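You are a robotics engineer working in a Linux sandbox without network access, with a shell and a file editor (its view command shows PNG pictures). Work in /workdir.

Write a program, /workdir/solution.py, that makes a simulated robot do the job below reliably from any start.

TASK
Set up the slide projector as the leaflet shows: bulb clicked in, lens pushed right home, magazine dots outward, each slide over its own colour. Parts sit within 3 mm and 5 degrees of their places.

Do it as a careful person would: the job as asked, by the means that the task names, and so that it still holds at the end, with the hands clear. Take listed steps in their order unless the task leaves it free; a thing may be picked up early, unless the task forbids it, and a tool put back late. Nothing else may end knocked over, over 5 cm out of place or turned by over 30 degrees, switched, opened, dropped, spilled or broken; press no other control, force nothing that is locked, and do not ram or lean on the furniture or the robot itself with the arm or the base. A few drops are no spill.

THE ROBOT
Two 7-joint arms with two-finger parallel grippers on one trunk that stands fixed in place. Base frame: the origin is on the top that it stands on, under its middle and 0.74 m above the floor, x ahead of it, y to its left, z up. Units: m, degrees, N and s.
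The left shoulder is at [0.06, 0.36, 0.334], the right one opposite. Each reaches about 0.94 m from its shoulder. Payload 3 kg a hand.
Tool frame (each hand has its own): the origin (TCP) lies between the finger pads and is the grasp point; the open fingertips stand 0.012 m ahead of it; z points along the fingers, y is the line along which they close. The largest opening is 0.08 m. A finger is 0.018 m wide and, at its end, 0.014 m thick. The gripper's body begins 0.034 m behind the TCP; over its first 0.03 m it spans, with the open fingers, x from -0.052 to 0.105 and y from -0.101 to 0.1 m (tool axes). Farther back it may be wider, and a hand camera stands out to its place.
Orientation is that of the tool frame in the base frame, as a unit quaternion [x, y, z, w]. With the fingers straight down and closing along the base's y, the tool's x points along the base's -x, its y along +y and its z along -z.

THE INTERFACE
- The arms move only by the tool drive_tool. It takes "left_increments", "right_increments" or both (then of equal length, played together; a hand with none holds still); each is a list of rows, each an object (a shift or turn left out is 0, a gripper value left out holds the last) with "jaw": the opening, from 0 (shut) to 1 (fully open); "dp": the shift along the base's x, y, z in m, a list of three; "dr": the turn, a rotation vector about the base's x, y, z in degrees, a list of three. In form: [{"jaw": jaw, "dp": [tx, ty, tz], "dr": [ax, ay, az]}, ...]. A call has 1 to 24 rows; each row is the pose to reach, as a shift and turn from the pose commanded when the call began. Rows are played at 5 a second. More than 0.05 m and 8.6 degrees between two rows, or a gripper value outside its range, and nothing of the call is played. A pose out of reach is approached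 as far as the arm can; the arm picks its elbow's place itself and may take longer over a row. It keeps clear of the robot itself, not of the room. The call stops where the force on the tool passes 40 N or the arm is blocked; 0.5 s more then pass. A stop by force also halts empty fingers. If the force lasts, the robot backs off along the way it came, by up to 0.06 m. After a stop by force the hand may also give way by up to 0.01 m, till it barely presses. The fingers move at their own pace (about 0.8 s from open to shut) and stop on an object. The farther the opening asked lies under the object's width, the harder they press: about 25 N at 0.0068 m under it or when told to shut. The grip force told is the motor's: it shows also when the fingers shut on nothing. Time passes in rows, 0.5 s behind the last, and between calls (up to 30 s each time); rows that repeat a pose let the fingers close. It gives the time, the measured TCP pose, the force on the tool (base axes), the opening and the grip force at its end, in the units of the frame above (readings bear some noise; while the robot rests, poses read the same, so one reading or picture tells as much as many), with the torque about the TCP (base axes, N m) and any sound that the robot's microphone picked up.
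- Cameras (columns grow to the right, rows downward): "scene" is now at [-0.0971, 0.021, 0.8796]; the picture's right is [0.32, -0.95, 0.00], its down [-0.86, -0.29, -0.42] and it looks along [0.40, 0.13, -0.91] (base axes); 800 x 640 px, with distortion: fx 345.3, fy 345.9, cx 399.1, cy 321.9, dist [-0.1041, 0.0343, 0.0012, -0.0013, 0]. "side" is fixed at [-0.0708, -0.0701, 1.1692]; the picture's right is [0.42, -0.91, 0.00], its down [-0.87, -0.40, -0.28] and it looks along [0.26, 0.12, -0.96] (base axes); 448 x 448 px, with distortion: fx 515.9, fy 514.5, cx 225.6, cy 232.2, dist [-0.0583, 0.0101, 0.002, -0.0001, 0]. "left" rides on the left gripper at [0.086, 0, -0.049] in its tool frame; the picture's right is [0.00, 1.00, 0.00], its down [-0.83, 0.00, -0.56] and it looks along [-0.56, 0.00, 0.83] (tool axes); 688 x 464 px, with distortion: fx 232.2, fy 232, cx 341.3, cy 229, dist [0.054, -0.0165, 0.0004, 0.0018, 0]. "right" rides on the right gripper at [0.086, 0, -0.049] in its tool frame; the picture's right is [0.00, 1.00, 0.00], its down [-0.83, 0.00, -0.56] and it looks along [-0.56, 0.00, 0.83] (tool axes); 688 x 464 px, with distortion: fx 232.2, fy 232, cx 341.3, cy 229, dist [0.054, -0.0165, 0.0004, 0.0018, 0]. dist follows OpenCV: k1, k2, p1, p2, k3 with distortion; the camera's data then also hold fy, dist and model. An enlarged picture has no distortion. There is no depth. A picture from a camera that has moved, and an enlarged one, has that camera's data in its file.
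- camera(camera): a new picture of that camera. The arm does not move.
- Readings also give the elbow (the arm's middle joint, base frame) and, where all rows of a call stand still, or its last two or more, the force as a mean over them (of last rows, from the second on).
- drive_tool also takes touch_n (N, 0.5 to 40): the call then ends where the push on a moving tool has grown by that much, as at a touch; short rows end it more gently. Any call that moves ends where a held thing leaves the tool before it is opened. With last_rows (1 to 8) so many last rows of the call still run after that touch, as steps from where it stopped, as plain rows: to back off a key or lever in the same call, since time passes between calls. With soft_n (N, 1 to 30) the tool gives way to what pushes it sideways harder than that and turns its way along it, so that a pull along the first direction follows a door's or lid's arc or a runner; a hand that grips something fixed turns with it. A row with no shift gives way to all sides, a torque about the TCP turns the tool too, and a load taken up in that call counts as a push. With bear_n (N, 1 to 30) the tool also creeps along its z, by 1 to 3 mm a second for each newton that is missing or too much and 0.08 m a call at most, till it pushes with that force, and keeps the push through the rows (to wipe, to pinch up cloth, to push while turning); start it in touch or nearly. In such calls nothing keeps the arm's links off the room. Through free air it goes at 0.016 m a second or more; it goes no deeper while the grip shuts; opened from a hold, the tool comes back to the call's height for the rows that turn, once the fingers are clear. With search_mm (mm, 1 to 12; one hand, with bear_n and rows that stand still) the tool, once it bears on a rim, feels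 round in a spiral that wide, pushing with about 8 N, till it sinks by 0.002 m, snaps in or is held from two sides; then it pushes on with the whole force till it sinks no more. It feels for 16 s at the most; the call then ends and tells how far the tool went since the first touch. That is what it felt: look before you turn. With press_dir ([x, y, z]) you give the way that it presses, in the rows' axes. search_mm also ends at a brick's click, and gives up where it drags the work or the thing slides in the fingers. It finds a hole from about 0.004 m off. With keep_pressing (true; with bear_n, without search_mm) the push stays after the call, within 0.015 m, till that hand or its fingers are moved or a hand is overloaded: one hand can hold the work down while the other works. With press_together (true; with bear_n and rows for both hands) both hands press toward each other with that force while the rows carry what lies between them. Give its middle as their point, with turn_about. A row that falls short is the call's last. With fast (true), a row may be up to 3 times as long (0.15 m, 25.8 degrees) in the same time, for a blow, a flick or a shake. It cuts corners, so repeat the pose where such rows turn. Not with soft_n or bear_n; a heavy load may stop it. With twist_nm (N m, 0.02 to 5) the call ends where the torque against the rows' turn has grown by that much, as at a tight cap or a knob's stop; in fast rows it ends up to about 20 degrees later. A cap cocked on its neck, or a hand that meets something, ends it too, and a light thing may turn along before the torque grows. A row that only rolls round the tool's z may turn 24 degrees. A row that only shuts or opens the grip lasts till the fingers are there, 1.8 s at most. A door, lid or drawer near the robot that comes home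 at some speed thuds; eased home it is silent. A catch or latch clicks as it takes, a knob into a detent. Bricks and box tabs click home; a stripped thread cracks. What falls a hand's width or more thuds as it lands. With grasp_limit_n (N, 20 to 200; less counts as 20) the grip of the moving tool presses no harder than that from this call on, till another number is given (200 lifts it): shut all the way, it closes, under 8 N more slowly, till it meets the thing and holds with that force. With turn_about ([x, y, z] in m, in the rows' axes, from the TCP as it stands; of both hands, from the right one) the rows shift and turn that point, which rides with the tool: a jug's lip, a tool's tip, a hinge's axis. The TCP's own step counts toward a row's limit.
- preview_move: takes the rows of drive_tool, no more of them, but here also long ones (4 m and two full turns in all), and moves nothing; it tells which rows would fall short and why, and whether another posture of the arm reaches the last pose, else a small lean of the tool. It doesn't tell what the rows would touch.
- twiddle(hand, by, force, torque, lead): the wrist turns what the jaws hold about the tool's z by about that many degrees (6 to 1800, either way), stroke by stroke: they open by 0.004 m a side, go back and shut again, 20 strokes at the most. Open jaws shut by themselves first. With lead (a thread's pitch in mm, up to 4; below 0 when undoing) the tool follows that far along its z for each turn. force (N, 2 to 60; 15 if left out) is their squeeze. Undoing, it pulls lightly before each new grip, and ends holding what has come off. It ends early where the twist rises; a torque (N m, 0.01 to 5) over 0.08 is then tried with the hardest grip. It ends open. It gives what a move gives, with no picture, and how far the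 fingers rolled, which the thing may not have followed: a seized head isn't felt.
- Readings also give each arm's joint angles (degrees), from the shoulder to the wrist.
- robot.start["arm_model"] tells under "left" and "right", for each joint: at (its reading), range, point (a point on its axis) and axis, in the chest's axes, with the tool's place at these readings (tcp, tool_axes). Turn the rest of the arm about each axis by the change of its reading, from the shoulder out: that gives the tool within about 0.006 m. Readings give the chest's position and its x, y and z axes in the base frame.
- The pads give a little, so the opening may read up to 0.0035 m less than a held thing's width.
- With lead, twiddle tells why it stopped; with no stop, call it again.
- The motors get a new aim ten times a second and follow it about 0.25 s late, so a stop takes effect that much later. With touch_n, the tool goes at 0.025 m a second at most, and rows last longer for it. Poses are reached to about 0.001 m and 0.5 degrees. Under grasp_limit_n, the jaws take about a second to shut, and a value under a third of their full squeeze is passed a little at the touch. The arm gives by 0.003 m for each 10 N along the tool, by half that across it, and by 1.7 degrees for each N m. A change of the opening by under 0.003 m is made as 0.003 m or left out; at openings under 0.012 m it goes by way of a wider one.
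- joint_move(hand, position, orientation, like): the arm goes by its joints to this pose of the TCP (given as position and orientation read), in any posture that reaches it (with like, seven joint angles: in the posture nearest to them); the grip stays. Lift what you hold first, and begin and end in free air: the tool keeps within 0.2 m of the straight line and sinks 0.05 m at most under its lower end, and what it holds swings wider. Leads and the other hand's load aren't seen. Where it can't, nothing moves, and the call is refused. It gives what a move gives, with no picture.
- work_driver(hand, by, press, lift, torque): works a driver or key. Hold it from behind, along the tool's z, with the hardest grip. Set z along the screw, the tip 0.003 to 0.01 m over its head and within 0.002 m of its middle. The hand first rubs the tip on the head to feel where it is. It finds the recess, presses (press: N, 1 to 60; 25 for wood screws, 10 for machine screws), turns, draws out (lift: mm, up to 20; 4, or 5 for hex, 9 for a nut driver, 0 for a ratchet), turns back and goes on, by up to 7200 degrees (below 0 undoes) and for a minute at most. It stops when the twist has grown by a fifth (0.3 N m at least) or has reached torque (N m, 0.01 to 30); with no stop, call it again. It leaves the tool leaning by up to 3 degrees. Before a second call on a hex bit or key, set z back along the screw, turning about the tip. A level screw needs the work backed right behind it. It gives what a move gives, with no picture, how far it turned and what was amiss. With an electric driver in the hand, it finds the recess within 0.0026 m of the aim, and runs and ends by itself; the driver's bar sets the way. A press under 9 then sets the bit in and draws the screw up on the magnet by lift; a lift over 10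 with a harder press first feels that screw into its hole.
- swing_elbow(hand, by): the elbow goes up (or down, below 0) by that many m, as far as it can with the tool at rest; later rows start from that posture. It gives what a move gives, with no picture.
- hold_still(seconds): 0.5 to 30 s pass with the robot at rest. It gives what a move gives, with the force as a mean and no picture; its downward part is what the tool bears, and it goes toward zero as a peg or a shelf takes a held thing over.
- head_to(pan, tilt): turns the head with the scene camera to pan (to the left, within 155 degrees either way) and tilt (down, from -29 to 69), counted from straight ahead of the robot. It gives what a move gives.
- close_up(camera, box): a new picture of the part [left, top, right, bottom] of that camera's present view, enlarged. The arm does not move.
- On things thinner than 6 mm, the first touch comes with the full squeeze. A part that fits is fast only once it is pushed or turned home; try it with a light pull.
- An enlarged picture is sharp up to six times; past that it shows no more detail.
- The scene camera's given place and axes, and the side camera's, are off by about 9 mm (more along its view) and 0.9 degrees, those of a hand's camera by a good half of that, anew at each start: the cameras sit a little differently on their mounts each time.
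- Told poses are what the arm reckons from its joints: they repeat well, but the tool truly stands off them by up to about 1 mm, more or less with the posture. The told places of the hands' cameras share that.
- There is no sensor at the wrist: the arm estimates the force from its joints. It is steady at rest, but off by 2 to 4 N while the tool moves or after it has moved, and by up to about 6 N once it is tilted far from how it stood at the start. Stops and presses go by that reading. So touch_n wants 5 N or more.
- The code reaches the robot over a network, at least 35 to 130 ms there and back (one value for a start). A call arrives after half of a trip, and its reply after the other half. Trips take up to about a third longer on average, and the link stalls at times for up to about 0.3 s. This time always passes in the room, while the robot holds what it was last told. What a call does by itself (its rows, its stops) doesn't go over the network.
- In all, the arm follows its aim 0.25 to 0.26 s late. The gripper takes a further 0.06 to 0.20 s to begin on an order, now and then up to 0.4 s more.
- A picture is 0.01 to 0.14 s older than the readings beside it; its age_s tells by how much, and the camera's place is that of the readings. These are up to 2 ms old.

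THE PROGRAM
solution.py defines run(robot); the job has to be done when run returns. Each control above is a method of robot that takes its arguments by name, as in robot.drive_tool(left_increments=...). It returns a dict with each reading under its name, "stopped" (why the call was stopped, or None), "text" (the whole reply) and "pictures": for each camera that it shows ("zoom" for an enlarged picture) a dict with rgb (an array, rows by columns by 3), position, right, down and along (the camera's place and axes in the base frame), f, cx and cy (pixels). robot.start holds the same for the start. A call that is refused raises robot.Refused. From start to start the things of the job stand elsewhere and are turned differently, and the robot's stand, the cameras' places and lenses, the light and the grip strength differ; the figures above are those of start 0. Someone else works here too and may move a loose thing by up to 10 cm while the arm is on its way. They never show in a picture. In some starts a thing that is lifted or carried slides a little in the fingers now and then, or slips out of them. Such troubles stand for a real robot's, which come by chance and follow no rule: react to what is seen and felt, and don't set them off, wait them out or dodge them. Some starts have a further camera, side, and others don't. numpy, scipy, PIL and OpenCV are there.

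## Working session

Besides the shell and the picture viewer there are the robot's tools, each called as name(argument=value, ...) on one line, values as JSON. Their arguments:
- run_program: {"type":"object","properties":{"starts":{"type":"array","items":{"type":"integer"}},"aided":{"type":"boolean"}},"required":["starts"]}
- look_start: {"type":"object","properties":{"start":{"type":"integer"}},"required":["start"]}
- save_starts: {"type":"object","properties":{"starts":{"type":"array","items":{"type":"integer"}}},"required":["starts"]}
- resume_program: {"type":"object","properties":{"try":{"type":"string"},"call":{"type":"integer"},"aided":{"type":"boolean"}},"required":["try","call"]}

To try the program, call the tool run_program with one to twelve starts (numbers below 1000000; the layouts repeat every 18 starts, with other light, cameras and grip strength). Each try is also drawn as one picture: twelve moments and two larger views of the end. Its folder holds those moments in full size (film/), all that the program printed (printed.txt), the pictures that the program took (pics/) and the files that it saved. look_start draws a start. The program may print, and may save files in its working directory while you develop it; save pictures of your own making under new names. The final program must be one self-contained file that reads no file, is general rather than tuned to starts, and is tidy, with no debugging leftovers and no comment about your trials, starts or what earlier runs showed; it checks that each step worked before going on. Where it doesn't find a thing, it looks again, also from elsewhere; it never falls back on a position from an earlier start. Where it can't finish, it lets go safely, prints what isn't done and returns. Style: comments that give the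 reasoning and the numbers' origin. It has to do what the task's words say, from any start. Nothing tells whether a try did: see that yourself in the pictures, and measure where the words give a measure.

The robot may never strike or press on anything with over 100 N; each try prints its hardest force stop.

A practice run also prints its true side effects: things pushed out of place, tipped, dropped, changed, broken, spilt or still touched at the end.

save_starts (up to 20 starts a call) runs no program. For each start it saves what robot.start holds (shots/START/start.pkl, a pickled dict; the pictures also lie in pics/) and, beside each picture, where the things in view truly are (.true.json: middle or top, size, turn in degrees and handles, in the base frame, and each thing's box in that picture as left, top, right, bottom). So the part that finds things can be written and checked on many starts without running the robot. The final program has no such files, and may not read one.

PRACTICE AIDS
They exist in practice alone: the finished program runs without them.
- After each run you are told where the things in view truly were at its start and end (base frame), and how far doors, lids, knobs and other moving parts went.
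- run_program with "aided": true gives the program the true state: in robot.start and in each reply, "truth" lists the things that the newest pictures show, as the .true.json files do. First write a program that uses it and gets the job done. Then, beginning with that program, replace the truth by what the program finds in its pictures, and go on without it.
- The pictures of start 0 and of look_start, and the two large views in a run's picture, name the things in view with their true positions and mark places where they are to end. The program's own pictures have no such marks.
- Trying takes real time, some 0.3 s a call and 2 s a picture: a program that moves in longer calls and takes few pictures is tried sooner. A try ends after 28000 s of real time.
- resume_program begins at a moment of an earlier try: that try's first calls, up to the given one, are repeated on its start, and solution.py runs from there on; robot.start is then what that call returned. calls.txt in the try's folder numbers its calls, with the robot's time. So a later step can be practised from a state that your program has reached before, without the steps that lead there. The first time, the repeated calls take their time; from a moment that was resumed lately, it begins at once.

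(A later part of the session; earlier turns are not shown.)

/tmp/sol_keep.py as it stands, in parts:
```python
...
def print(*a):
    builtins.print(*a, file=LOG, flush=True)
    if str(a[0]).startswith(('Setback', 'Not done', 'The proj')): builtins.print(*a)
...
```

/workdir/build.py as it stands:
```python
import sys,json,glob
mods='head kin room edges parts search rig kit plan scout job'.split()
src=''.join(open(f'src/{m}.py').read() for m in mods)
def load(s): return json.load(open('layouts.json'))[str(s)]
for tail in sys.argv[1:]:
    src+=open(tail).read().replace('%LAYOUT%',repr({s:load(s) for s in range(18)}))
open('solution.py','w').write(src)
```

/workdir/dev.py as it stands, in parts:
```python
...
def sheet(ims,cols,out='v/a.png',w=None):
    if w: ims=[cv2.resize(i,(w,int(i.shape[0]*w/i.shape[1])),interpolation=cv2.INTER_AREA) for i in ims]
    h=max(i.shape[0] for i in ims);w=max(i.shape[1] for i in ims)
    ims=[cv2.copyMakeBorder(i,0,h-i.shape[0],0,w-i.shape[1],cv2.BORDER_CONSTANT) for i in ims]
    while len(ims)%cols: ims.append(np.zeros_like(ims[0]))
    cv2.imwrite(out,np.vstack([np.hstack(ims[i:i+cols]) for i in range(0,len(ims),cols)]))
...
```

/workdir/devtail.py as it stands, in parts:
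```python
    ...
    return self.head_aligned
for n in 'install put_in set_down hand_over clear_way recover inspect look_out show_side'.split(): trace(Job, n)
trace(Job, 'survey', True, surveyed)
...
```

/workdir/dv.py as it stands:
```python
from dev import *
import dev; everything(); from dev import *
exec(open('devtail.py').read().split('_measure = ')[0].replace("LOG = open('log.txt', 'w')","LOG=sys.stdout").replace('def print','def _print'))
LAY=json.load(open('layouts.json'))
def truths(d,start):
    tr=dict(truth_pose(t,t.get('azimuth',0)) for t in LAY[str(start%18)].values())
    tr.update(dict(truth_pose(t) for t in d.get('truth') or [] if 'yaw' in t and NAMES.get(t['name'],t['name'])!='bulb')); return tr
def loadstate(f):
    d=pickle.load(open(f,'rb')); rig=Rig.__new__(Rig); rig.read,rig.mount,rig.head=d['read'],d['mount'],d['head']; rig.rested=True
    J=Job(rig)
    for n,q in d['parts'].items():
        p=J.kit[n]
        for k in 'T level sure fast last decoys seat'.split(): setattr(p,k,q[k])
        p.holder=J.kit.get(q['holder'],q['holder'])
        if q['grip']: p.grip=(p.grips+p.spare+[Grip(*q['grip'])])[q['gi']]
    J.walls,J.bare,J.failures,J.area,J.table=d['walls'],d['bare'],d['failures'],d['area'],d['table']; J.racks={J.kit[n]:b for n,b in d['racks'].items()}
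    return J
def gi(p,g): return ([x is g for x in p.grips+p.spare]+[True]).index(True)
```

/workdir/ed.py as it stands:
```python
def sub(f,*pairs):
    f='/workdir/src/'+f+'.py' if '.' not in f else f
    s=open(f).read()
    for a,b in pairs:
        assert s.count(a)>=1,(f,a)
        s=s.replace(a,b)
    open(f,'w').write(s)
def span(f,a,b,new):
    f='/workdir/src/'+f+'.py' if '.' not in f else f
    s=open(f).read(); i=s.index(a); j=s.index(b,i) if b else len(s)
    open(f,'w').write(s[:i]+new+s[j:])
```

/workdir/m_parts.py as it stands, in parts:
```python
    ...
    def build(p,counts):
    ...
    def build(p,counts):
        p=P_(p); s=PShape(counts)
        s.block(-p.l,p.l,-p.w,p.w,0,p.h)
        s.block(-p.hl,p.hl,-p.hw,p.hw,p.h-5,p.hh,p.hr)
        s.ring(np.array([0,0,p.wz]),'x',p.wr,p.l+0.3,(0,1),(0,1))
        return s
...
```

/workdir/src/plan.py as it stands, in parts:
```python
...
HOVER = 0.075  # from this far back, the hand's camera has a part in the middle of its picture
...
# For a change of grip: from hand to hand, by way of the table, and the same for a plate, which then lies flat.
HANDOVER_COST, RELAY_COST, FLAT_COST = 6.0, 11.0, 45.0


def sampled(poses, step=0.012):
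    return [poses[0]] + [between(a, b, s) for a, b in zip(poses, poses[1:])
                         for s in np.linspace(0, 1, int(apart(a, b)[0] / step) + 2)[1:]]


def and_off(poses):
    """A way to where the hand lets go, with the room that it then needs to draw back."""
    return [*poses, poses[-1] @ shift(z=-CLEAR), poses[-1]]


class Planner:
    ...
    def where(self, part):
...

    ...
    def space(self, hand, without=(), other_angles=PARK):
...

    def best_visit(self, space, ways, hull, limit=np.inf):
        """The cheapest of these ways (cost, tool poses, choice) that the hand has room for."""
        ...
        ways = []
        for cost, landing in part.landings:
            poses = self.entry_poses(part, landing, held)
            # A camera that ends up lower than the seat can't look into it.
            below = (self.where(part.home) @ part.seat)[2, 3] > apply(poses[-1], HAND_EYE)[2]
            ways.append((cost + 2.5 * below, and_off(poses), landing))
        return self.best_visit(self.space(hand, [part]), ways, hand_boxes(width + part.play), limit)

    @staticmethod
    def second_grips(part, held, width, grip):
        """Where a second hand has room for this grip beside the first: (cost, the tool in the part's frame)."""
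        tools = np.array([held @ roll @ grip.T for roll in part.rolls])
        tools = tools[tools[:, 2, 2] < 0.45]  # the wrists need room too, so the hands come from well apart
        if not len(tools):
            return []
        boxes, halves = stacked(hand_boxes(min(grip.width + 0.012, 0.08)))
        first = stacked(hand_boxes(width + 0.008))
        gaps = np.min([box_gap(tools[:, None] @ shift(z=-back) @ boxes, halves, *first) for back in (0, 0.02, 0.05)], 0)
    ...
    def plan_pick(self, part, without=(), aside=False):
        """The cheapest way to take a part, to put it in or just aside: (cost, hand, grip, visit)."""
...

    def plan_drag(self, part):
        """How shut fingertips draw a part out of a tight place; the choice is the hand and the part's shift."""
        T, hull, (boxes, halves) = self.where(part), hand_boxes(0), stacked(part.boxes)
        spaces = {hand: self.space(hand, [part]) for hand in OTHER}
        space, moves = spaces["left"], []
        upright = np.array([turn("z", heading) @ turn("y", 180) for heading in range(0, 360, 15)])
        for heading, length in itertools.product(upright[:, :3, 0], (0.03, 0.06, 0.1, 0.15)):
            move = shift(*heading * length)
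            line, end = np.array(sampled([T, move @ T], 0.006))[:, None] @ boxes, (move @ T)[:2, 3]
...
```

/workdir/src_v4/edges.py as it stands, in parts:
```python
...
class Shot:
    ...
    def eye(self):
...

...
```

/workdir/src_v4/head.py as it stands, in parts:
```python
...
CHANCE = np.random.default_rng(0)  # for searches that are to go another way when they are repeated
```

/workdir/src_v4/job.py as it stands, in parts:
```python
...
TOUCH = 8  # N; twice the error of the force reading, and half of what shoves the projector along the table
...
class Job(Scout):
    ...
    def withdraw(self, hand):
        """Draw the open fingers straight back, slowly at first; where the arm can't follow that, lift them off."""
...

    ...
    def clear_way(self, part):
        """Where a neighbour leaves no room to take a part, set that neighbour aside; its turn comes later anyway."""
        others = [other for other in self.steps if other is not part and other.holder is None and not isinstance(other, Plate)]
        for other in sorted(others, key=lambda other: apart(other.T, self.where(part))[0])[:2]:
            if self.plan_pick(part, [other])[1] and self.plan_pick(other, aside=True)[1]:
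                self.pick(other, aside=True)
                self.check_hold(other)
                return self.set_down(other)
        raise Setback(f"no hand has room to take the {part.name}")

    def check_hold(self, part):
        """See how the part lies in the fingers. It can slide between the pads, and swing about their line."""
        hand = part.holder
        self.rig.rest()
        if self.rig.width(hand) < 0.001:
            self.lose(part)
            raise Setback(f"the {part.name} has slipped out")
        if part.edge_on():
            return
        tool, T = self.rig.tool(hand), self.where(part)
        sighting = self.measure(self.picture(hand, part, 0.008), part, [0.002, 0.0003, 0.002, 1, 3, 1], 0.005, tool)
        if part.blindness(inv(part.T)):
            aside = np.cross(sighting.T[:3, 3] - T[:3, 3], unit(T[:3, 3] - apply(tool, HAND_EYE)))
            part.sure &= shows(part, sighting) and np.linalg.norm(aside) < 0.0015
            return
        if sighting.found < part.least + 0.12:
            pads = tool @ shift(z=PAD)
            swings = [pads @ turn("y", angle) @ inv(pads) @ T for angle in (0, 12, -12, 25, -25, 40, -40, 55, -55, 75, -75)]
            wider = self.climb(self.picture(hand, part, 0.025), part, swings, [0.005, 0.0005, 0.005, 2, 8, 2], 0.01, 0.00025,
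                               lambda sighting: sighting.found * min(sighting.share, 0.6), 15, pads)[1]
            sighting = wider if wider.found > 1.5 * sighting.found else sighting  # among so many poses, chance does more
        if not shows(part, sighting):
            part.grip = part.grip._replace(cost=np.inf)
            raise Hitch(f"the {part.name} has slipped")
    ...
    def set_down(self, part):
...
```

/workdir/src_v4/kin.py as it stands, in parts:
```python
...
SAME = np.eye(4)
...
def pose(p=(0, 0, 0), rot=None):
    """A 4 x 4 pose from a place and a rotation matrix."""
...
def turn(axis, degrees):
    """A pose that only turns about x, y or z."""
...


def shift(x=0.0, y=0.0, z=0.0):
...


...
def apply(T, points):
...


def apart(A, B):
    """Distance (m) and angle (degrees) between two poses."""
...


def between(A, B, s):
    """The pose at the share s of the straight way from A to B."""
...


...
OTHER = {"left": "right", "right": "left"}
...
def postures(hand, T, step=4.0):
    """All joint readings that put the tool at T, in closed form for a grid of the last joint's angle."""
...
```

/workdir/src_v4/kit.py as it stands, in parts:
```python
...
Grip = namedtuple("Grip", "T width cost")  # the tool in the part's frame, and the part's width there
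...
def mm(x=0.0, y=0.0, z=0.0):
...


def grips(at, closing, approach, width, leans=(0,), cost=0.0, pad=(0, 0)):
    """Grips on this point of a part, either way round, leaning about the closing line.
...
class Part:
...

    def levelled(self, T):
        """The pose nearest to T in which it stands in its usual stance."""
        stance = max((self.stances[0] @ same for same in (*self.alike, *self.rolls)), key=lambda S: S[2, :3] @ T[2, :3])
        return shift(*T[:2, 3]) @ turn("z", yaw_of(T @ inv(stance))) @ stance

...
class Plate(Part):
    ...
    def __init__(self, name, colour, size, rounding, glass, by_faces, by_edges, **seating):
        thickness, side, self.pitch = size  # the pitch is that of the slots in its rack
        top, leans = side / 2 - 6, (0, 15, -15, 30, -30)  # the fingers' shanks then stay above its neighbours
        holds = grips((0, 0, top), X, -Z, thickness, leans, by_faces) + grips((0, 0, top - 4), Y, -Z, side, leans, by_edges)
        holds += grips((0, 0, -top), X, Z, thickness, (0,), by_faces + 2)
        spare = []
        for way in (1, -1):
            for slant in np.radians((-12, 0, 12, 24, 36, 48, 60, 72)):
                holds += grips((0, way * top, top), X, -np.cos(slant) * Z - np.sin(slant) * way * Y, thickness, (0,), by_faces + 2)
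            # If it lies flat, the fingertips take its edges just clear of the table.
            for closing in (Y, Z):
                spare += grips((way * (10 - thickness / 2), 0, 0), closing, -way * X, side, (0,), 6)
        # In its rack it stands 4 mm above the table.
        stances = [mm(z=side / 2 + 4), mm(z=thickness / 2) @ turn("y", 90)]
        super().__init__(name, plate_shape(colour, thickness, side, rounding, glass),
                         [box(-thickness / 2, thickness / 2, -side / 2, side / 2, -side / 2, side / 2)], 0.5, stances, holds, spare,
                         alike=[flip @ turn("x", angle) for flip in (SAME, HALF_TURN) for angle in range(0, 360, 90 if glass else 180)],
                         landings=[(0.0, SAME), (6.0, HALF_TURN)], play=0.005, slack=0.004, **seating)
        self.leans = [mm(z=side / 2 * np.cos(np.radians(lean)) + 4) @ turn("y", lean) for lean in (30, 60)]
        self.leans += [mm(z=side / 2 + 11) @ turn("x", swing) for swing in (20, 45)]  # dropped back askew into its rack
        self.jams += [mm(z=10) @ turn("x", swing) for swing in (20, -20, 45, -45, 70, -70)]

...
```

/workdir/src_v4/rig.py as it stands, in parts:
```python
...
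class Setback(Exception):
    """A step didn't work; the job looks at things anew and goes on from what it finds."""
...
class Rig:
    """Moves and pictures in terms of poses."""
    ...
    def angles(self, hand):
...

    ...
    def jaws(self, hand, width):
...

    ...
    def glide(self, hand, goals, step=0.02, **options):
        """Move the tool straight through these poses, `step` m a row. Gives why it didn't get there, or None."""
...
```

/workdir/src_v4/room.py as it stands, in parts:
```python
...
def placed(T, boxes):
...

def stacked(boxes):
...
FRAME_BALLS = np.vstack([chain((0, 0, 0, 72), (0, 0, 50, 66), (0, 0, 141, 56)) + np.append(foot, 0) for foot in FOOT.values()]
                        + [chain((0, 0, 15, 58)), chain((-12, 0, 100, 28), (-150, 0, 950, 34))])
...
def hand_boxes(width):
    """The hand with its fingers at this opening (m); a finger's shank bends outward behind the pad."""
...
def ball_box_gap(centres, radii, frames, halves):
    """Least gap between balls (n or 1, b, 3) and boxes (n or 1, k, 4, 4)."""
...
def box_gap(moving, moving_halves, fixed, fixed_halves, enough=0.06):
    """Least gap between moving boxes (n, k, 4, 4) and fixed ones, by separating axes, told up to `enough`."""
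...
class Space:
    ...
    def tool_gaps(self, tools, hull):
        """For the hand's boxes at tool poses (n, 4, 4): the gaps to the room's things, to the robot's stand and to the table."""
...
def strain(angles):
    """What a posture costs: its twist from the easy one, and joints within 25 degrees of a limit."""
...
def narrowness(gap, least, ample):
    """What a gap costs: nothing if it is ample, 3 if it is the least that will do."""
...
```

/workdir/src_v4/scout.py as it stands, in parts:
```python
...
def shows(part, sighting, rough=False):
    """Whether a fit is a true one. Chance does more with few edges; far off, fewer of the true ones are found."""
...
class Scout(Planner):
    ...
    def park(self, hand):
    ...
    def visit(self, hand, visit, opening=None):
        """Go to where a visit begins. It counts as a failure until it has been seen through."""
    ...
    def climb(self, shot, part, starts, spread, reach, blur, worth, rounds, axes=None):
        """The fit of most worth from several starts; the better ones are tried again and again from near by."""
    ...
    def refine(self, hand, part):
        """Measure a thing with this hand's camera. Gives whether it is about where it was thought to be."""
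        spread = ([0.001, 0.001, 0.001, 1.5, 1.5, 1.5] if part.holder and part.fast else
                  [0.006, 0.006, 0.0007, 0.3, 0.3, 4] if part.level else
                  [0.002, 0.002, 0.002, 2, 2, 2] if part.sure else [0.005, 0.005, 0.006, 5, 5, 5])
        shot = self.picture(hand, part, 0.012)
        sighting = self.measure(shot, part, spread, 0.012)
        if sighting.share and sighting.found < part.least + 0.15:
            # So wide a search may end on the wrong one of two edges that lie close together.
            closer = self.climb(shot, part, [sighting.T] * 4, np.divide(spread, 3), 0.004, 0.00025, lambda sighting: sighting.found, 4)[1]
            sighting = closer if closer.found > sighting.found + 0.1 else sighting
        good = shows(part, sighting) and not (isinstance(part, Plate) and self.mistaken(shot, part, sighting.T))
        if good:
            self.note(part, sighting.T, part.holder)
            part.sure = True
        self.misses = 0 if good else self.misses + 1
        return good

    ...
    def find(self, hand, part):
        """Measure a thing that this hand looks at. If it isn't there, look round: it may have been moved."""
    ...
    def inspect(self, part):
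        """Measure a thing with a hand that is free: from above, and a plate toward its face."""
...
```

View /workdir/v/a.png

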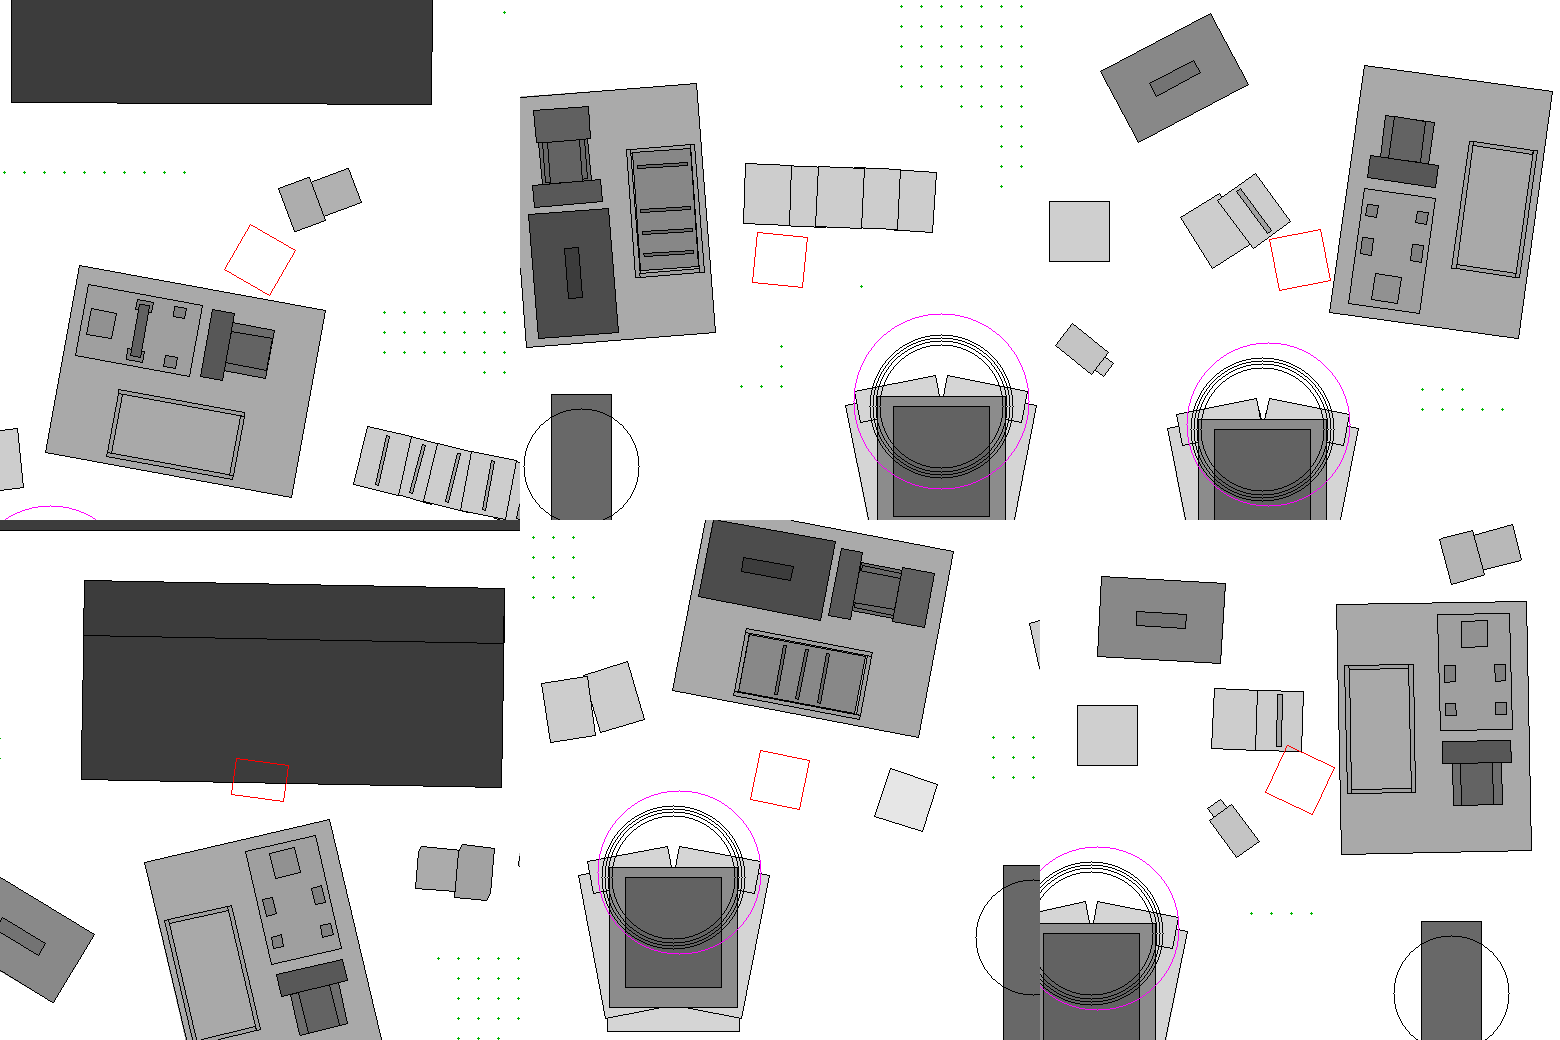

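```bash
cd /workdir && python3 - <<'E'
from ed import *
span('plan','    def plan_drag(self, part):','    @staticmethod\n    def restings','''    def ways_out(self, space, part):
        """The shifts along the table that are open to a part, each with a cost for the lack of room at its end."""
        T, (boxes, halves), moves = self.where(part), stacked(part.boxes), []
        for heading, length in itertools.product(UPRIGHT[:, :3, 0], (0.03, 0.06, 0.1, 0.15)):
            move = shift(*heading * length)
            line, end = np.array(sampled([T, move @ T], 0.006))[:, None] @ boxes, (move @ T)[:2, 3]
            gaps = np.minimum(box_gap(line, halves, *space.room), ball_box_gap(FRAME_BALLS[None, :, :3], FRAME_BALLS[:, 3], line, halves))
            if gaps.min() > min(gaps[0], 0.002) - 0.001 and (end > self.area[0] + 0.03).all() and (end < self.area[1] - 0.03).all():
                room = space.tool_gaps(shift(*end, 0.012) @ UPRIGHT, hand_boxes(0.07))[:2].min(0)
                littered = np.linalg.norm(self.bare - end, axis=1).min(initial=0.06)
                moves.append((10 * length + 600 * np.clip(0.01 - room, 0, 0.04).mean() + 30 * littered, move))
        return moves

    def plan_drag(self, part):
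        """How shut fingertips draw a part out of a tight place; the choice is the hand and the part's shift."""
        hull, spaces = hand_boxes(0), {hand: self.space(hand, [part]) for hand in OTHER}
        # The fingertips, or their lowest edge if the hand leans, bear on the upper face.
        body, half = placed(self.where(part), part.boxes)[0]
        up = np.eye(3)[np.argmax(np.abs(body[2, :3]))] * np.sign(body[2, :3])
        spots = [np.array(spot) for spot in itertools.product((-0.6, 0, 0.6), repeat=3) if np.dot(spot, up) == 0]
        tips = [((lean / 30) ** 2 + (side / 15) ** 2, turn("y", lean) @ turn("x", side) @ mm(9 * np.sign(lean), -14 * np.sign(side), -12))
                for lean in (0, 20, -20, 40) for side in (0, 18, -18)]
        costs = np.repeat([2 * np.linalg.norm(spot) + cost for spot in spots for cost, _ in tips], len(UPRIGHT))
        tools = np.vstack([shift(*apply(body, half * (spot + up))) @ UPRIGHT @ tip for spot in spots for _, tip in tips])

        def cramped(*poses):
            gaps = np.min([spaces["left"].tool_gaps(some, hull)[:2] for some in poses], (0, 1))
            return np.array([narrowness(gap, 0.001, 0.012) for gap in gaps])

        costs += cramped(tools, tools @ shift(z=-HOVER))
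        costs, tools = (some[np.argsort(costs)[:100]] for some in (costs, tools))
        ways = [(cost + more, tool, move) for cost, move in self.ways_out(spaces["left"], part)
                for more, tool in zip(costs + cramped(move @ tools, between(SAME, move, 0.5) @ tools), tools)]
        ways = sorted(ways, key=lambda way: way[0] + CHANCE.uniform(0, 3))[:80]
        return min((self.best_visit(spaces[hand], [(cost, [tool @ shift(z=-HOVER), tool, *and_off([move @ tool])], (hand, move))
                                                   for cost, tool, move in ways], hull) for hand in OTHER), key=lambda visit: visit.cost)

''')
sub('plan',('''HANDOVER_COST, RELAY_COST, FLAT_COST = 6.0, 11.0, 45.0
''','''HANDOVER_COST, RELAY_COST, FLAT_COST = 6.0, 11.0, 45.0
UPRIGHT = np.array([turn("z", heading) @ turn("y", 180) for heading in range(0, 360, 15)])  # the fingers straight down
'''))
sub('kit',('''    def levelled(self, T):
        """The pose nearest to T in which it stands in its usual stance."""
        stance = max((self.stances[0] @ same for''','''    def levelled(self, T, index=0):
        """The pose nearest to T in which it rests in one of its stances."""
        stance = max((self.stances[index] @ same for'''),
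('''            for closing in (Y, Z):
                spare += grips((way * (10 - thickness / 2), 0, 0), closing, -way * X, side, (0,), 6)''',
'''            for closing, off in itertools.product((Y, Z), (0, 14, -14)):
                spare += grips((way * (10 - thickness / 2), 0, 0), closing, -way * X, side, (0,), 6 + abs(off) / 7, (off, 0))'''))
sub('scout',('''        good = shows(part, sighting) and not''','''        for index in range(1, len(part.stances)) if part.holder is None and not part.level else ():
            # A picture tells depth and tilt least well. What seems to lie nearly flat on the table does so.
            flat = part.levelled(sighting.T, index)
            if np.all(np.less(apart(flat, sighting.T), (0.006, 6))):
                held = self.climb(shot, part, [flat] * 3, [0.003, 0.003, 0.0001, 0.1, 0.1, 2], 0.005, 0.00025, lambda sighting: sighting.found, 2)[1]
                sighting = held if held.found > sighting.found - 0.1 else sighting
        good = shows(part, sighting) and not'''))
E
cat > t60.py <<'E'
from dv import *
import glob,time
for d,name in ((236,'heat filter'),(239,'yellow slide'),(242,'condenser'),(243,'condenser'),(245,'red slide'),(245,'green slide'),(246,'condenser')):
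    f=sorted(glob.glob(f'runs/046_start{d}/s*.pkl'))[-1]
    J=loadstate(f); p=J.kit[name]; J.failures=[]
    fl=p.levelled(p.T,1)
    if apart(fl,p.T)[1]<6: p.T=fl
    T=J.where(p); t=time.time()
    print(d,name,(T[:3,3]*1000).round(),'tilt',round(np.degrees(np.arccos(abs(T[2,0])))),'pick',J.plan_pick(p)[:2],'t %.1f'%(time.time()-t))
    for k in range(2):
        t=time.time(); v=J.plan_drag(p); print('  drag t %.1f'%(time.time()-t),v.cost)
        if not v.poses: break
        hand,move=v.choice; print('   ',hand,(move[:3,3]*1000).round(),'tool',(v.poses[1][:3,3]*1000).round(),v.poses[1][:3,2].round(2),v.angles.round())
        p.T=p.levelled(move@p.T,1); r=J.plan_pick(p)[:2]; print('   then',r)
        if r[1]: break
E
OMP_NUM_THREADS=1 python3 t60.py
```

```text
236 heat filter [393. 144.   2.] tilt 0 pick (np.float64(20.662479664464556), 'left') t 1.2
  drag t 7.3 13.363413013973494
    right [71. 71. -0.] tool [393. 144.  17.] [-0.  0. -1.] [  45.   30.   12.  115.  -10.   35. -102.]
   then (np.float64(23.5859085004762), 'left')
239 yellow slide [ 207. -199.    2.] tilt 0 pick (inf, None) t 0.1
  drag t 8.0 13.643694104042748
    left [-30.   0.  -0.] tool [ 207. -199.   15.] [ 0.  0. -1.] [  59.   28.   16.  121.  -14.   33. -185.]
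   then (np.float64(24.108874893762618), 'left')
242 condenser [230. 323.   5.] tilt 0 pick (inf, None) t 0.1
  drag t 2.7 inf
243 condenser [538.  39.  24.] tilt 58 pick (inf, None) t 0.2
  drag t 6.6 32.378960225467566
    right [-39. 145.  -0.] tool [550.  53.  63.] [ 0.64 -0.   -0.77] [ 102.   43.  -56.  131.  -15.   -0. -104.]
   then (inf, None)
  drag t 6.0 20.425442438415665
    right [-8. 29. -0.] tool [479. 186.  24.] [-0.34  0.   -0.94] [44. 53.  5. 71. 12. 70. 42.]
   then (inf, None)/workdir/t60.py:9: RuntimeWarning: invalid value encountered in arccos
  print(d,name,(T[:3,3]*1000).round(),'tilt',round(np.degrees(np.arccos(abs(T[2,0])))),'pick',J.plan_pick(p)[:2],'t %.1f'%(time.time()-t))
Traceback (most recent call last):
  File "/workdir/t60.py", line 9, in <module>
    print(d,name,(T[:3,3]*1000).round(),'tilt',round(np.degrees(np.arccos(abs(T[2,0])))),'pick',J.plan_pick(p)[:2],'t %.1f'%(time.time()-t))
                                               ~~~~~^^^^^^^^^^^^^^^^^^^^^^^^^^^^^^^^^^^^
ValueError: cannot convert float NaN to integer
```

```bash
cd /workdir && cat > t62.py <<'E'
from topview import *
f=sorted(glob.glob(f'runs/046_start242/s*.pkl'))[-1]
J=loadstate(f); p=J.kit['condenser']; p.T=p.levelled(p.T,1); J.failures=[]
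sp=J.space('left',[p])
print([(round(c,1),(m[:2,3]*1000).round().tolist()) for c,m in J.ways_out(sp,p)])
_b=J.best_visit
def bv(space,ways,hull,limit=np.inf):
    print(space.hand,len(ways),[round(w[0],1) for w in ways[:80:8]])
    for w in ways[:5]: print('   ',w[1][1][:3,3],w[1][1][:3,0],w[1][1][:3,2],len(postures(space.hand,w[1][1])),strain(postures(space.hand,w[1][1])).min(initial=99))
    return _b(space,ways,hull,limit)
J.best_visit=bv
print(J.plan_drag(p).cost)
E
OMP_NUM_THREADS=1 python3 t62.py
```

```text
[(np.float64(22.6), [-21.0, 21.0]), (np.float64(25.8), [-42.0, 42.0]), (np.float64(26.8), [-71.0, 71.0]), (np.float64(23.6), [-26.0, 15.0]), (np.float64(26.4), [-52.0, 30.0]), (np.float64(24.4), [-29.0, 8.0]), (np.float64(26.4), [-58.0, 16.0])]
left 80 [np.float64(inf), np.float64(inf), np.float64(inf), np.float64(inf), np.float64(inf), np.float64(inf), np.float64(inf), np.float64(inf), np.float64(inf), np.float64(inf)]
    [0.224 0.329 0.026] [ 0.966 -0.259 -0.   ] [-0.08  -0.298 -0.951] 82 6.717352635821409
    [0.206 0.327 0.028] [ 0.908 -0.243 -0.342] [-0.394 -0.214 -0.894] 35 7.413513522400165
    [0.249 0.334 0.028] [0.383 0.663 0.643] [ 0.573  0.375 -0.729] 68 9.943235920929167
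    [0.251 0.336 0.028] [0.198 0.74  0.643] [ 0.457  0.511 -0.729] 86 7.666647404775754
    [0.252 0.338 0.028] [0.    0.766 0.643] [ 0.309  0.611 -0.729] 58 6.539662999428595
right 80 [np.float64(inf), np.float64(inf), np.float64(inf), np.float64(inf), np.float64(inf), np.float64(inf), np.float64(inf), np.float64(inf), np.float64(inf), np.float64(inf)]
    [0.224 0.329 0.026] [ 0.966 -0.259 -0.   ] [-0.08  -0.298 -0.951] 19 1.3023827315888976
    [0.206 0.327 0.028] [ 0.908 -0.243 -0.342] [-0.394 -0.214 -0.894] 19 1.212463105970493
    [0.249 0.334 0.028] [0.383 0.663 0.643] [ 0.573  0.375 -0.729] 63 2.255386572475687
    [0.251 0.336 0.028] [0.198 0.74  0.643] [ 0.457  0.511 -0.729] 133 2.2241502942558196
    [0.252 0.338 0.028] [0.    0.766 0.643] [ 0.309  0.611 -0.729] 159 2.5895279900575603
inf
```

```bash
cd /workdir && python3 - <<'E'
from ed import *
sub('kit',('''            for closing, off in itertools.product((Y, Z), (0, 14, -14)):
                spare += grips((way * (10 - thickness / 2), 0, 0), closing, -way * X, side, (0,), 6 + abs(off) / 7, (off, 0))''',
'''            for closing, off, lean in itertools.product((Y, Z), (0, 14, -14), (0, 20, -20)):
                spare += grips(way * (1 - thickness / 2) * X + off * np.cross(X, closing), closing, -way * X, side, (lean,),
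                               6 + abs(off) / 7 + abs(lean) / 5, (-9 * np.sign(lean), 9))'''))
sub('plan',('np.argsort(costs)[:100]','np.argsort(costs)[:min(np.isfinite(costs).sum(), 400)]'))
E
sed -i 's/np.arccos(abs(T\[2,0\]))/np.arccos(min(1,abs(T[2,0])))/' t60.py; OMP_NUM_THREADS=1 python3 t60.py
```

```text
236 heat filter [393. 144.   2.] tilt 0 pick (np.float64(20.662479664464556), 'left') t 1.2
  drag t 6.0 13.363413013973494
    right [71. 71. -0.] tool [393. 144.  17.] [-0.  0. -1.] [  45.   30.   12.  115.  -10.   35. -102.]
   then (np.float64(23.5859085004762), 'left')
239 yellow slide [ 207. -199.    2.] tilt 0 pick (inf, None) t 0.1
  drag t 7.6 13.643694104042748
    left [-30.   0.  -0.] tool [ 207. -199.   15.] [ 0.  0. -1.] [  59.   28.   16.  121.  -14.   33. -185.]
   then (np.float64(24.108874893762618), 'left')
242 condenser [230. 323.   5.] tilt 0 pick (inf, None) t 0.1
  drag t 2.2 inf
243 condenser [538.  39.  24.] tilt 58 pick (inf, None) t 0.3
  drag t 5.4 32.378960225467566
    right [-39. 145.  -0.] tool [550.  53.  63.] [ 0.64 -0.   -0.77] [ 102.   43.  -56.  131.  -15.   -0. -104.]
   then (inf, None)
  drag t 6.0 20.425442438415665
    right [-8. 29. -0.] tool [479. 186.  24.] [-0.34  0.   -0.94] [44. 53.  5. 71. 12. 70. 42.]
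   then (np.float64(25.669640405645918), 'left')
245 red slide [158. 254.   2.] tilt 0 pick (inf, None) t 0.1
  drag t 2.4 inf
245 green slide [137. 127.   1.] tilt 0 pick (np.float64(29.68152100331788), 'left') t 3.4
  drag t 16.4 6.251527975389953
    right [-58.  16.  -0.] tool [119. 132.  17.] [-0.34  0.   -0.94] [ 65.  20.  11. 133.  27.  36.  52.]
   then (np.float64(30.75876035039034), 'right')
246 condenser [213. 152.  15.] tilt 25 pick (inf, None) t 0.2
  drag t 7.9 9.676731383841272
    right [-150.    0.   -0.] tool [211. 153.  32.] [-0.  0. -1.] [  4.  52.  70. 125. -65.  55.  10.]
   then (np.float64(24.925698848575003), 'right')
```

```bash
cd /workdir && python3 - <<'E'
from ed import *
sub('plan',('(-0.6, 0, 0.6)','(-0.8, 0, 0.8)'),('for lean in (0, 20, -20, 40) for side in (0, 18, -18)]','for lean in (0, 12, -12, 25, -25, 40) for side in (0, 12, -12, 22, -22)]'))
E
sed -i "s/for d,name in .*/for d,name in ((242,'condenser'),(243,'condenser'),(245,'red slide')):/" t60.py; OMP_NUM_THREADS=1 /usr/bin/time -v python3 t60.py 2>&1 | grep -v "^\s*[A-Z]" ; OMP_NUM_THREADS=1 python3 t62.py
```

```text
bash: line 304: /usr/bin/time: No such file or directory
[(np.float64(22.6), [-21.0, 21.0]), (np.float64(25.8), [-42.0, 42.0]), (np.float64(26.8), [-71.0, 71.0]), (np.float64(23.6), [-26.0, 15.0]), (np.float64(26.4), [-52.0, 30.0]), (np.float64(24.4), [-29.0, 8.0]), (np.float64(26.4), [-58.0, 16.0])]
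left 49 [np.float64(inf), np.float64(inf), np.float64(inf), np.float64(inf), np.float64(inf), np.float64(inf), np.float64(inf)]
    [0.223 0.332 0.025] [ 0.966 -0.259 -0.   ] [-0.054 -0.201 -0.978] 71 7.244547729845175
    [0.226 0.335 0.026] [ 1. -0. -0.] [-0.    -0.375 -0.927] 78 7.317161640397133
    [0.217 0.334 0.026] [ 0.945 -0.253 -0.208] [-0.25  -0.148 -0.957] 55 6.135468246479925
    [0.227 0.313 0.028] [ 0.945  0.253 -0.208] [-0.089 -0.412 -0.907] 75 6.333502384551194
    [0.22  0.335 0.028] [ 0.978 -0.    -0.208] [-0.193 -0.375 -0.907] 51 6.219965379407656
right 49 [np.float64(inf), np.float64(inf), np.float64(inf), np.float64(inf), np.float64(inf), np.float64(inf), np.float64(inf)]
    [0.223 0.332 0.025] [ 0.966 -0.259 -0.   ] [-0.054 -0.201 -0.978] 23 0.9694620657128358
    [0.226 0.335 0.026] [ 1. -0. -0.] [-0.    -0.375 -0.927] 14 2.553052548420967
    [0.217 0.334 0.026] [ 0.945 -0.253 -0.208] [-0.25  -0.148 -0.957] 22 0.9534249279237456
    [0.227 0.313 0.028] [ 0.945  0.253 -0.208] [-0.089 -0.412 -0.907] 15 1.8699470584460436
    [0.22  0.335 0.028] [ 0.978 -0.    -0.208] [-0.193 -0.375 -0.907] 0 99.0
inf
```

```bash
cd /workdir && OMP_NUM_THREADS=1 python3 t60.py; cat >> t62.py <<'E'
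hull=hand_boxes(0); T=p.T
ims=[]
for name,other in J.kit.items(): print(name, None if other.T is None else (J.where(other)[:3,3]*1000).round())
tool=shift(0.226,0.335,0.026)@turn('y',180)@turn('z',180)@turn('x',-22)
for d in (0,0.03):
  for t in (pose([0.226,0.335,0.026],np.column_stack([[1,0,0],np.cross([0,-.375,-.927],[1,0,0]),[0,-.375,-.927]])),):
    t=shift(-d*.7,d*.7)@t
    print(sp.tool_gaps(t[None],hull).ravel())
    ims.append(top(J,p,placed(t,hull),span=0.2))
sheet(ims,2)
E
OMP_NUM_THREADS=1 python3 t62.py | tail -2
```

```text
242 condenser [230. 323.   5.] tilt 0 pick (inf, None) t 0.1
  drag t 4.2 inf
243 condenser [538.  39.  24.] tilt 58 pick (inf, None) t 0.2
  drag t 7.7 32.44091763417566
    right [-39. 145.  -0.] tool [550.  58.  63.] [ 0.64 -0.   -0.77] [ 102.   43.  -56.  130.  -15.    0. -103.]
   then (inf, None)
  drag t 9.4 19.272317614304004
    right [ 0. 30. -0.] tool [493. 184.  24.] [-0.21  0.   -0.98] [43. 49.  7. 79.  4. 60. 46.]
   then (np.float64(24.315612314169), 'left')
245 red slide [158. 254.   2.] tilt 0 pick (inf, None) t 0.1
  drag t 5.5 25.044096712861442
    right [-16. -58.  -0.] tool [150. 244.  21.] [-0.09  0.41 -0.91] [ 70.  27.  16. 129.  53.   1.  47.]
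   then (np.float64(57.4809298800147), 'right')
[0.005 0.014 0.009]
[ 0.002 -0.007  0.009]
```

View /workdir/v/a.png

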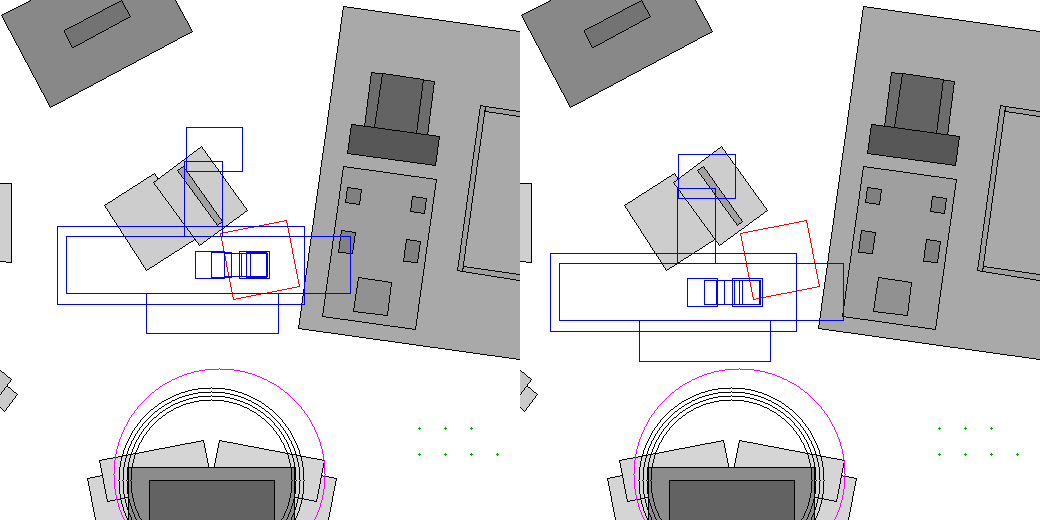

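```bash
cd /workdir && python3 - <<'E'
from ed import *
sub('job',('''        """Where a neighbour leaves no room to take a part, set that neighbour aside; its turn comes later anyway."""''',
'''        """Where there is no room to take a part, set aside a neighbour whose turn is still to come, or else draw the part out."""'''),
('''                return self.set_down(other)
        raise Setback(f"no hand has room to take the {part.name}")
''','''                return self.set_down(other)
        self.drag(part)

    def drag(self, part):
        """Slide a part along the table, with the shut fingertips bearing lightly on it."""
        rig, visit = self.rig, self.plan_drag(part)
        if visit.poses is None:
            raise Setback(f"no hand has room to take the {part.name}")
        (hand, move), tool, before = visit.choice, visit.poses[1], self.where(part)
        self.park(OTHER[hand])
        rig.jaws(hand, 0)
        self.visit(hand, visit)
        self.find(hand, part)
        if apart(before, self.where(part))[0] > 0.006:
            return
        try:
            self.move(hand, [tool @ shift(z=-0.015)], 0.005, touch_n=TOUCH)
            rig.glide(hand, [tool @ shift(z=0.008)], 0.001, touch_n=TOUCH)
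            start = rig.tool(hand)
            rig.glide(hand, [move @ start], 0.0065, bear_n=TOUCH, press_dir=[0, 0, -1], touch_n=2.5 * TOUCH)
            part.T = shift(*(rig.tool(hand) - start)[:2, 3]) @ part.T
        finally:
            part.level = part.sure = False
            self.withdraw(hand)
        self.inspect(part)
'''))
sub('plan',('''                room = space.tool_gaps(shift(*end, 0.012) @ UPRIGHT, hand_boxes(0.07))[:2].min(0)
                littered = np.linalg.norm(self.bare - end, axis=1).min(initial=0.06)
                moves.append((10 * length + 600 * np.clip(0.01 - room, 0, 0.04).mean() + 30 * littered, move))
''','''                lack = np.clip(0.012 - space.tool_gaps(move @ holds, hand_boxes(0.066))[:2].min(0), 0, 0.05)
                littered = np.linalg.norm(self.bare - end, axis=1).min(initial=0.06)
                moves.append((10 * length + 500 * (lack.min() + lack.mean()) + 30 * littered, move))
'''),('''        T, (boxes, halves), moves = self.where(part), stacked(part.boxes), []
''','''        T, (boxes, halves), moves = self.where(part), stacked(part.boxes), []
        holds = np.array([part.levelled(T, isinstance(part, Plate)) @ roll @ grip.T for grip in part.grips + part.spare for roll in part.rolls])
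        holds = holds[holds[:, 2, 2] < -0.9]
'''))
E
sed -i 's/trace(Job, n)$/trace(Job, n)/; s/clear_way recover/clear_way drag recover/' devtail.py
sed -i "s/for d,name in .*/for d,name in ((239,'yellow slide'),(243,'condenser'),(245,'red slide'),(246,'condenser')):/" t60.py; OMP_NUM_THREADS=1 python3 t60.py; grep -n "DROP" runs/046_start239/log.txt runs/046_start243/log.txt runs/046_start246/log.txt; tail -3 runs/046_start239/calls.txt
```

```text
239 yellow slide [ 207. -199.    2.] tilt 0 pick (inf, None) t 0.1
  drag t 14.0 15.630473972064582
    left [-58.  16.  -0.] tool [ 207. -199.   15.] [ 0.  0. -1.] [  58.   28.   17.  121.  -15.   33. -185.]
   then (np.float64(24.276243187443477), 'left')
243 condenser [538.  39.  24.] tilt 58 pick (inf, None) t 0.2
  drag t 7.4 39.16157171651383
    right [-39. 145.  -0.] tool [550.  58.  63.] [ 0.64 -0.   -0.77] [ 102.   43.  -56.  130.  -15.    0. -103.]
   then (inf, None)
  drag t 10.2 19.433809884758784
    left [  0. 150.  -0.] tool [476. 186.  25.] [-0.42  0.   -0.91] [ 33.  24. -14. 123.  16.  59.   7.]
   then (np.float64(22.906816917764242), 'left')
245 red slide [158. 254.   2.] tilt 0 pick (inf, None) t 0.2
  drag t 6.0 30.146416316008864
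    right [ -8. -29.  -0.] tool [150. 244.  21.] [-0.09  0.41 -0.91] [ 63.  28.  21. 131.  40.  -1.  58.]
   then (np.float64(55.90914834417242), 'right')
246 condenser [213. 152.  15.] tilt 25 pick (inf, None) t 0.2
  drag t 11.9 14.184041504950345
    right [-150.    0.   -0.] tool [225. 139.  42.] [-0.1  -0.18 -0.98] [ 38.  27.  34. 119. -17.  51.  22.]
   then (np.float64(24.925698848575003), 'right')
runs/046_start239/log.txt:16:  DROP condenser [182. 140. 188.]
runs/046_start239/log.txt:226:  DROP white slide [ 244. -113.  272.]
runs/046_start239/log.txt:287:  DROP yellow slide [ 280. -126.  189.]
runs/046_start243/log.txt:17:  DROP condenser [438.  -0. 226.]
runs/046_start246/log.txt:17:  DROP condenser [315.  82. 207.]
682 1357.1 s close_up
683 1359.7 s joint_move
684 1361.6 s joint_move
```

```bash
cd /workdir && cat > mkres.py <<'E'
# usage: mkres.py runs/046_start246 [state] ["['condenser']"]
import sys,glob,base64,zlib,os,pickle
d=sys.argv[1]; f=sorted(glob.glob(d+'/s*.pkl'))[-1] if len(sys.argv)<3 or sys.argv[2]=='-' else d+'/'+sys.argv[2]
only=sys.argv[3] if len(sys.argv)>3 else '[]'
st=pickle.load(open(f,'rb')); t=st['read']['time']
calls=[l.split() for l in open(d+'/calls.txt') if l[0].isdigit()]
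n=max(int(c[0]) for c in calls if float(c[1])<=t+0.051)
print(f,'time',t,'call',n)
open('/tmp/res_now.py','w').write('''
import base64, zlib
STATE = %r
def run(robot):
    d = pickle.loads(zlib.decompress(base64.b64decode(STATE)))
    start = dict(robot.hold_still(seconds=0.5)); start['pictures'] = {c: robot.camera(camera=c)['pictures'][c] for c in ('left', 'right', 'scene')}
    robot.start = start
    rig = Rig(robot); rig.mount, rig.head, rig.head_aligned = d['mount'], d['head'], True
    J = Job(rig)
    for n, q in d['parts'].items():
        p = J.kit[n]
        for k in 'T level sure fast last decoys seat'.split(): setattr(p, k, q[k])
        p.holder = J.kit.get(q['holder'], q['holder'])
        if q['grip']: p.grip = Grip(*q['grip'])
        if p.holder is None and not p.level: p.sure = False
    J.walls, J.bare, J.area, J.table = d['walls'], d['bare'], d['area'], d['table']; J.racks = {J.kit[n]: b for n, b in d['racks'].items()}
    only = %s
    if only: J.steps = [p for p in J.steps if p.name in only]
    J.run()
''' % (base64.b64encode(zlib.compress(open(f,'rb').read())).decode(), only))
os.system('python3 build.py devtail.py /tmp/res_now.py')
E
ls runs/046_start246/s*.pkl; python3 mkres.py runs/046_start246 $(basename $(ls runs/046_start246/s*.pkl | sed -n 2p)) "['condenser']"; grep -n "Setback" runs/046_start246/log.txt | head -3
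```

```text
runs/046_start246/s004.pkl
runs/046_start246/s013.pkl
runs/046_start246/s017.pkl
runs/046_start246/s022.pkl
runs/046_start246/s026.pkl
runs/046_start246/s030.pkl
runs/046_start246/s034.pkl
runs/046_start246/s038.pkl
runs/046_start246/s041.pkl
runs/046_start246/s047.pkl
runs/046_start246/s052.pkl
runs/046_start246/s055.pkl
runs/046_start246/s013.pkl time 137.2 call 62
19:Setback: dropped on purpose.
43:Setback: no hand has room to take the condenser.
59:Setback: no hand has room to take the condenser.
```

resume_program(try="046_start246", call=62, aided=true)

```text
start 246: the program ran to its end; ended at 351 s after 113 calls; force stops 0; side effects: none; picture: runs/048_start246/film.png
truly, at the start (base frame, m): slide projector middle [0.265, 0.019, 0.059], turned -179.0 degrees; condenser lens middle [0.275, 0.215, 0.03], turned -92.0 degrees; heat filter middle [0.273, 0.171, 0.03], turned -92.0 degrees; lamp house cover middle [0.372, 0.291, 0.048], turned 87.0 degrees; projection lens middle [0.439, -0.03, 0.023], turned 105.0 degrees; slide magazine middle [0.49, -0.379, 0.014], turned 20.0 degrees; red slide middle [0.226, -0.292, 0.029], turned -108.0 degrees; white slide middle [0.259, -0.189, 0.029], turned -108.0 degrees; blue slide middle [0.215, -0.327, 0.029], turned -108.0 degrees; yellow slide middle [0.248, -0.224, 0.029], turned -108.0 degrees; green slide middle [0.237, -0.258, 0.029], turned -108.0 degrees; projector bulb middle [0.168, 0.221, 0.014], turned 112.0 degrees; leaflet middle [0.645, -0.029, 0.133], turned -93.0 degrees; lens cradle middle [0.425, -0.225, 0.008], turned -90.0 degrees; glass rack middle [0.274, 0.193, 0.01], turned -92.0 degrees
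truly, at the end (base frame, m): slide projector middle [0.265, 0.019, 0.059], turned -179.0 degrees; condenser lens middle [0.32, -0.022, 0.084], turned -178.0 degrees; heat filter middle [0.273, 0.171, 0.03], turned -92.0 degrees; lamp house cover middle [0.372, 0.291, 0.048], turned 87.0 degrees; projection lens middle [0.439, -0.03, 0.023], turned 105.0 degrees; slide magazine middle [0.49, -0.379, 0.014], turned 20.0 degrees; red slide middle [0.226, -0.292, 0.029], turned -108.0 degrees; white slide middle [0.259, -0.189, 0.029], turned -108.0 degrees; blue slide middle [0.215, -0.327, 0.029], turned -108.0 degrees; yellow slide middle [0.248, -0.224, 0.029], turned -108.0 degrees; green slide middle [0.237, -0.258, 0.029], turned -108.0 degrees; projector bulb middle [0.168, 0.221, 0.014], turned 112.0 degrees
The projector is set up.
```

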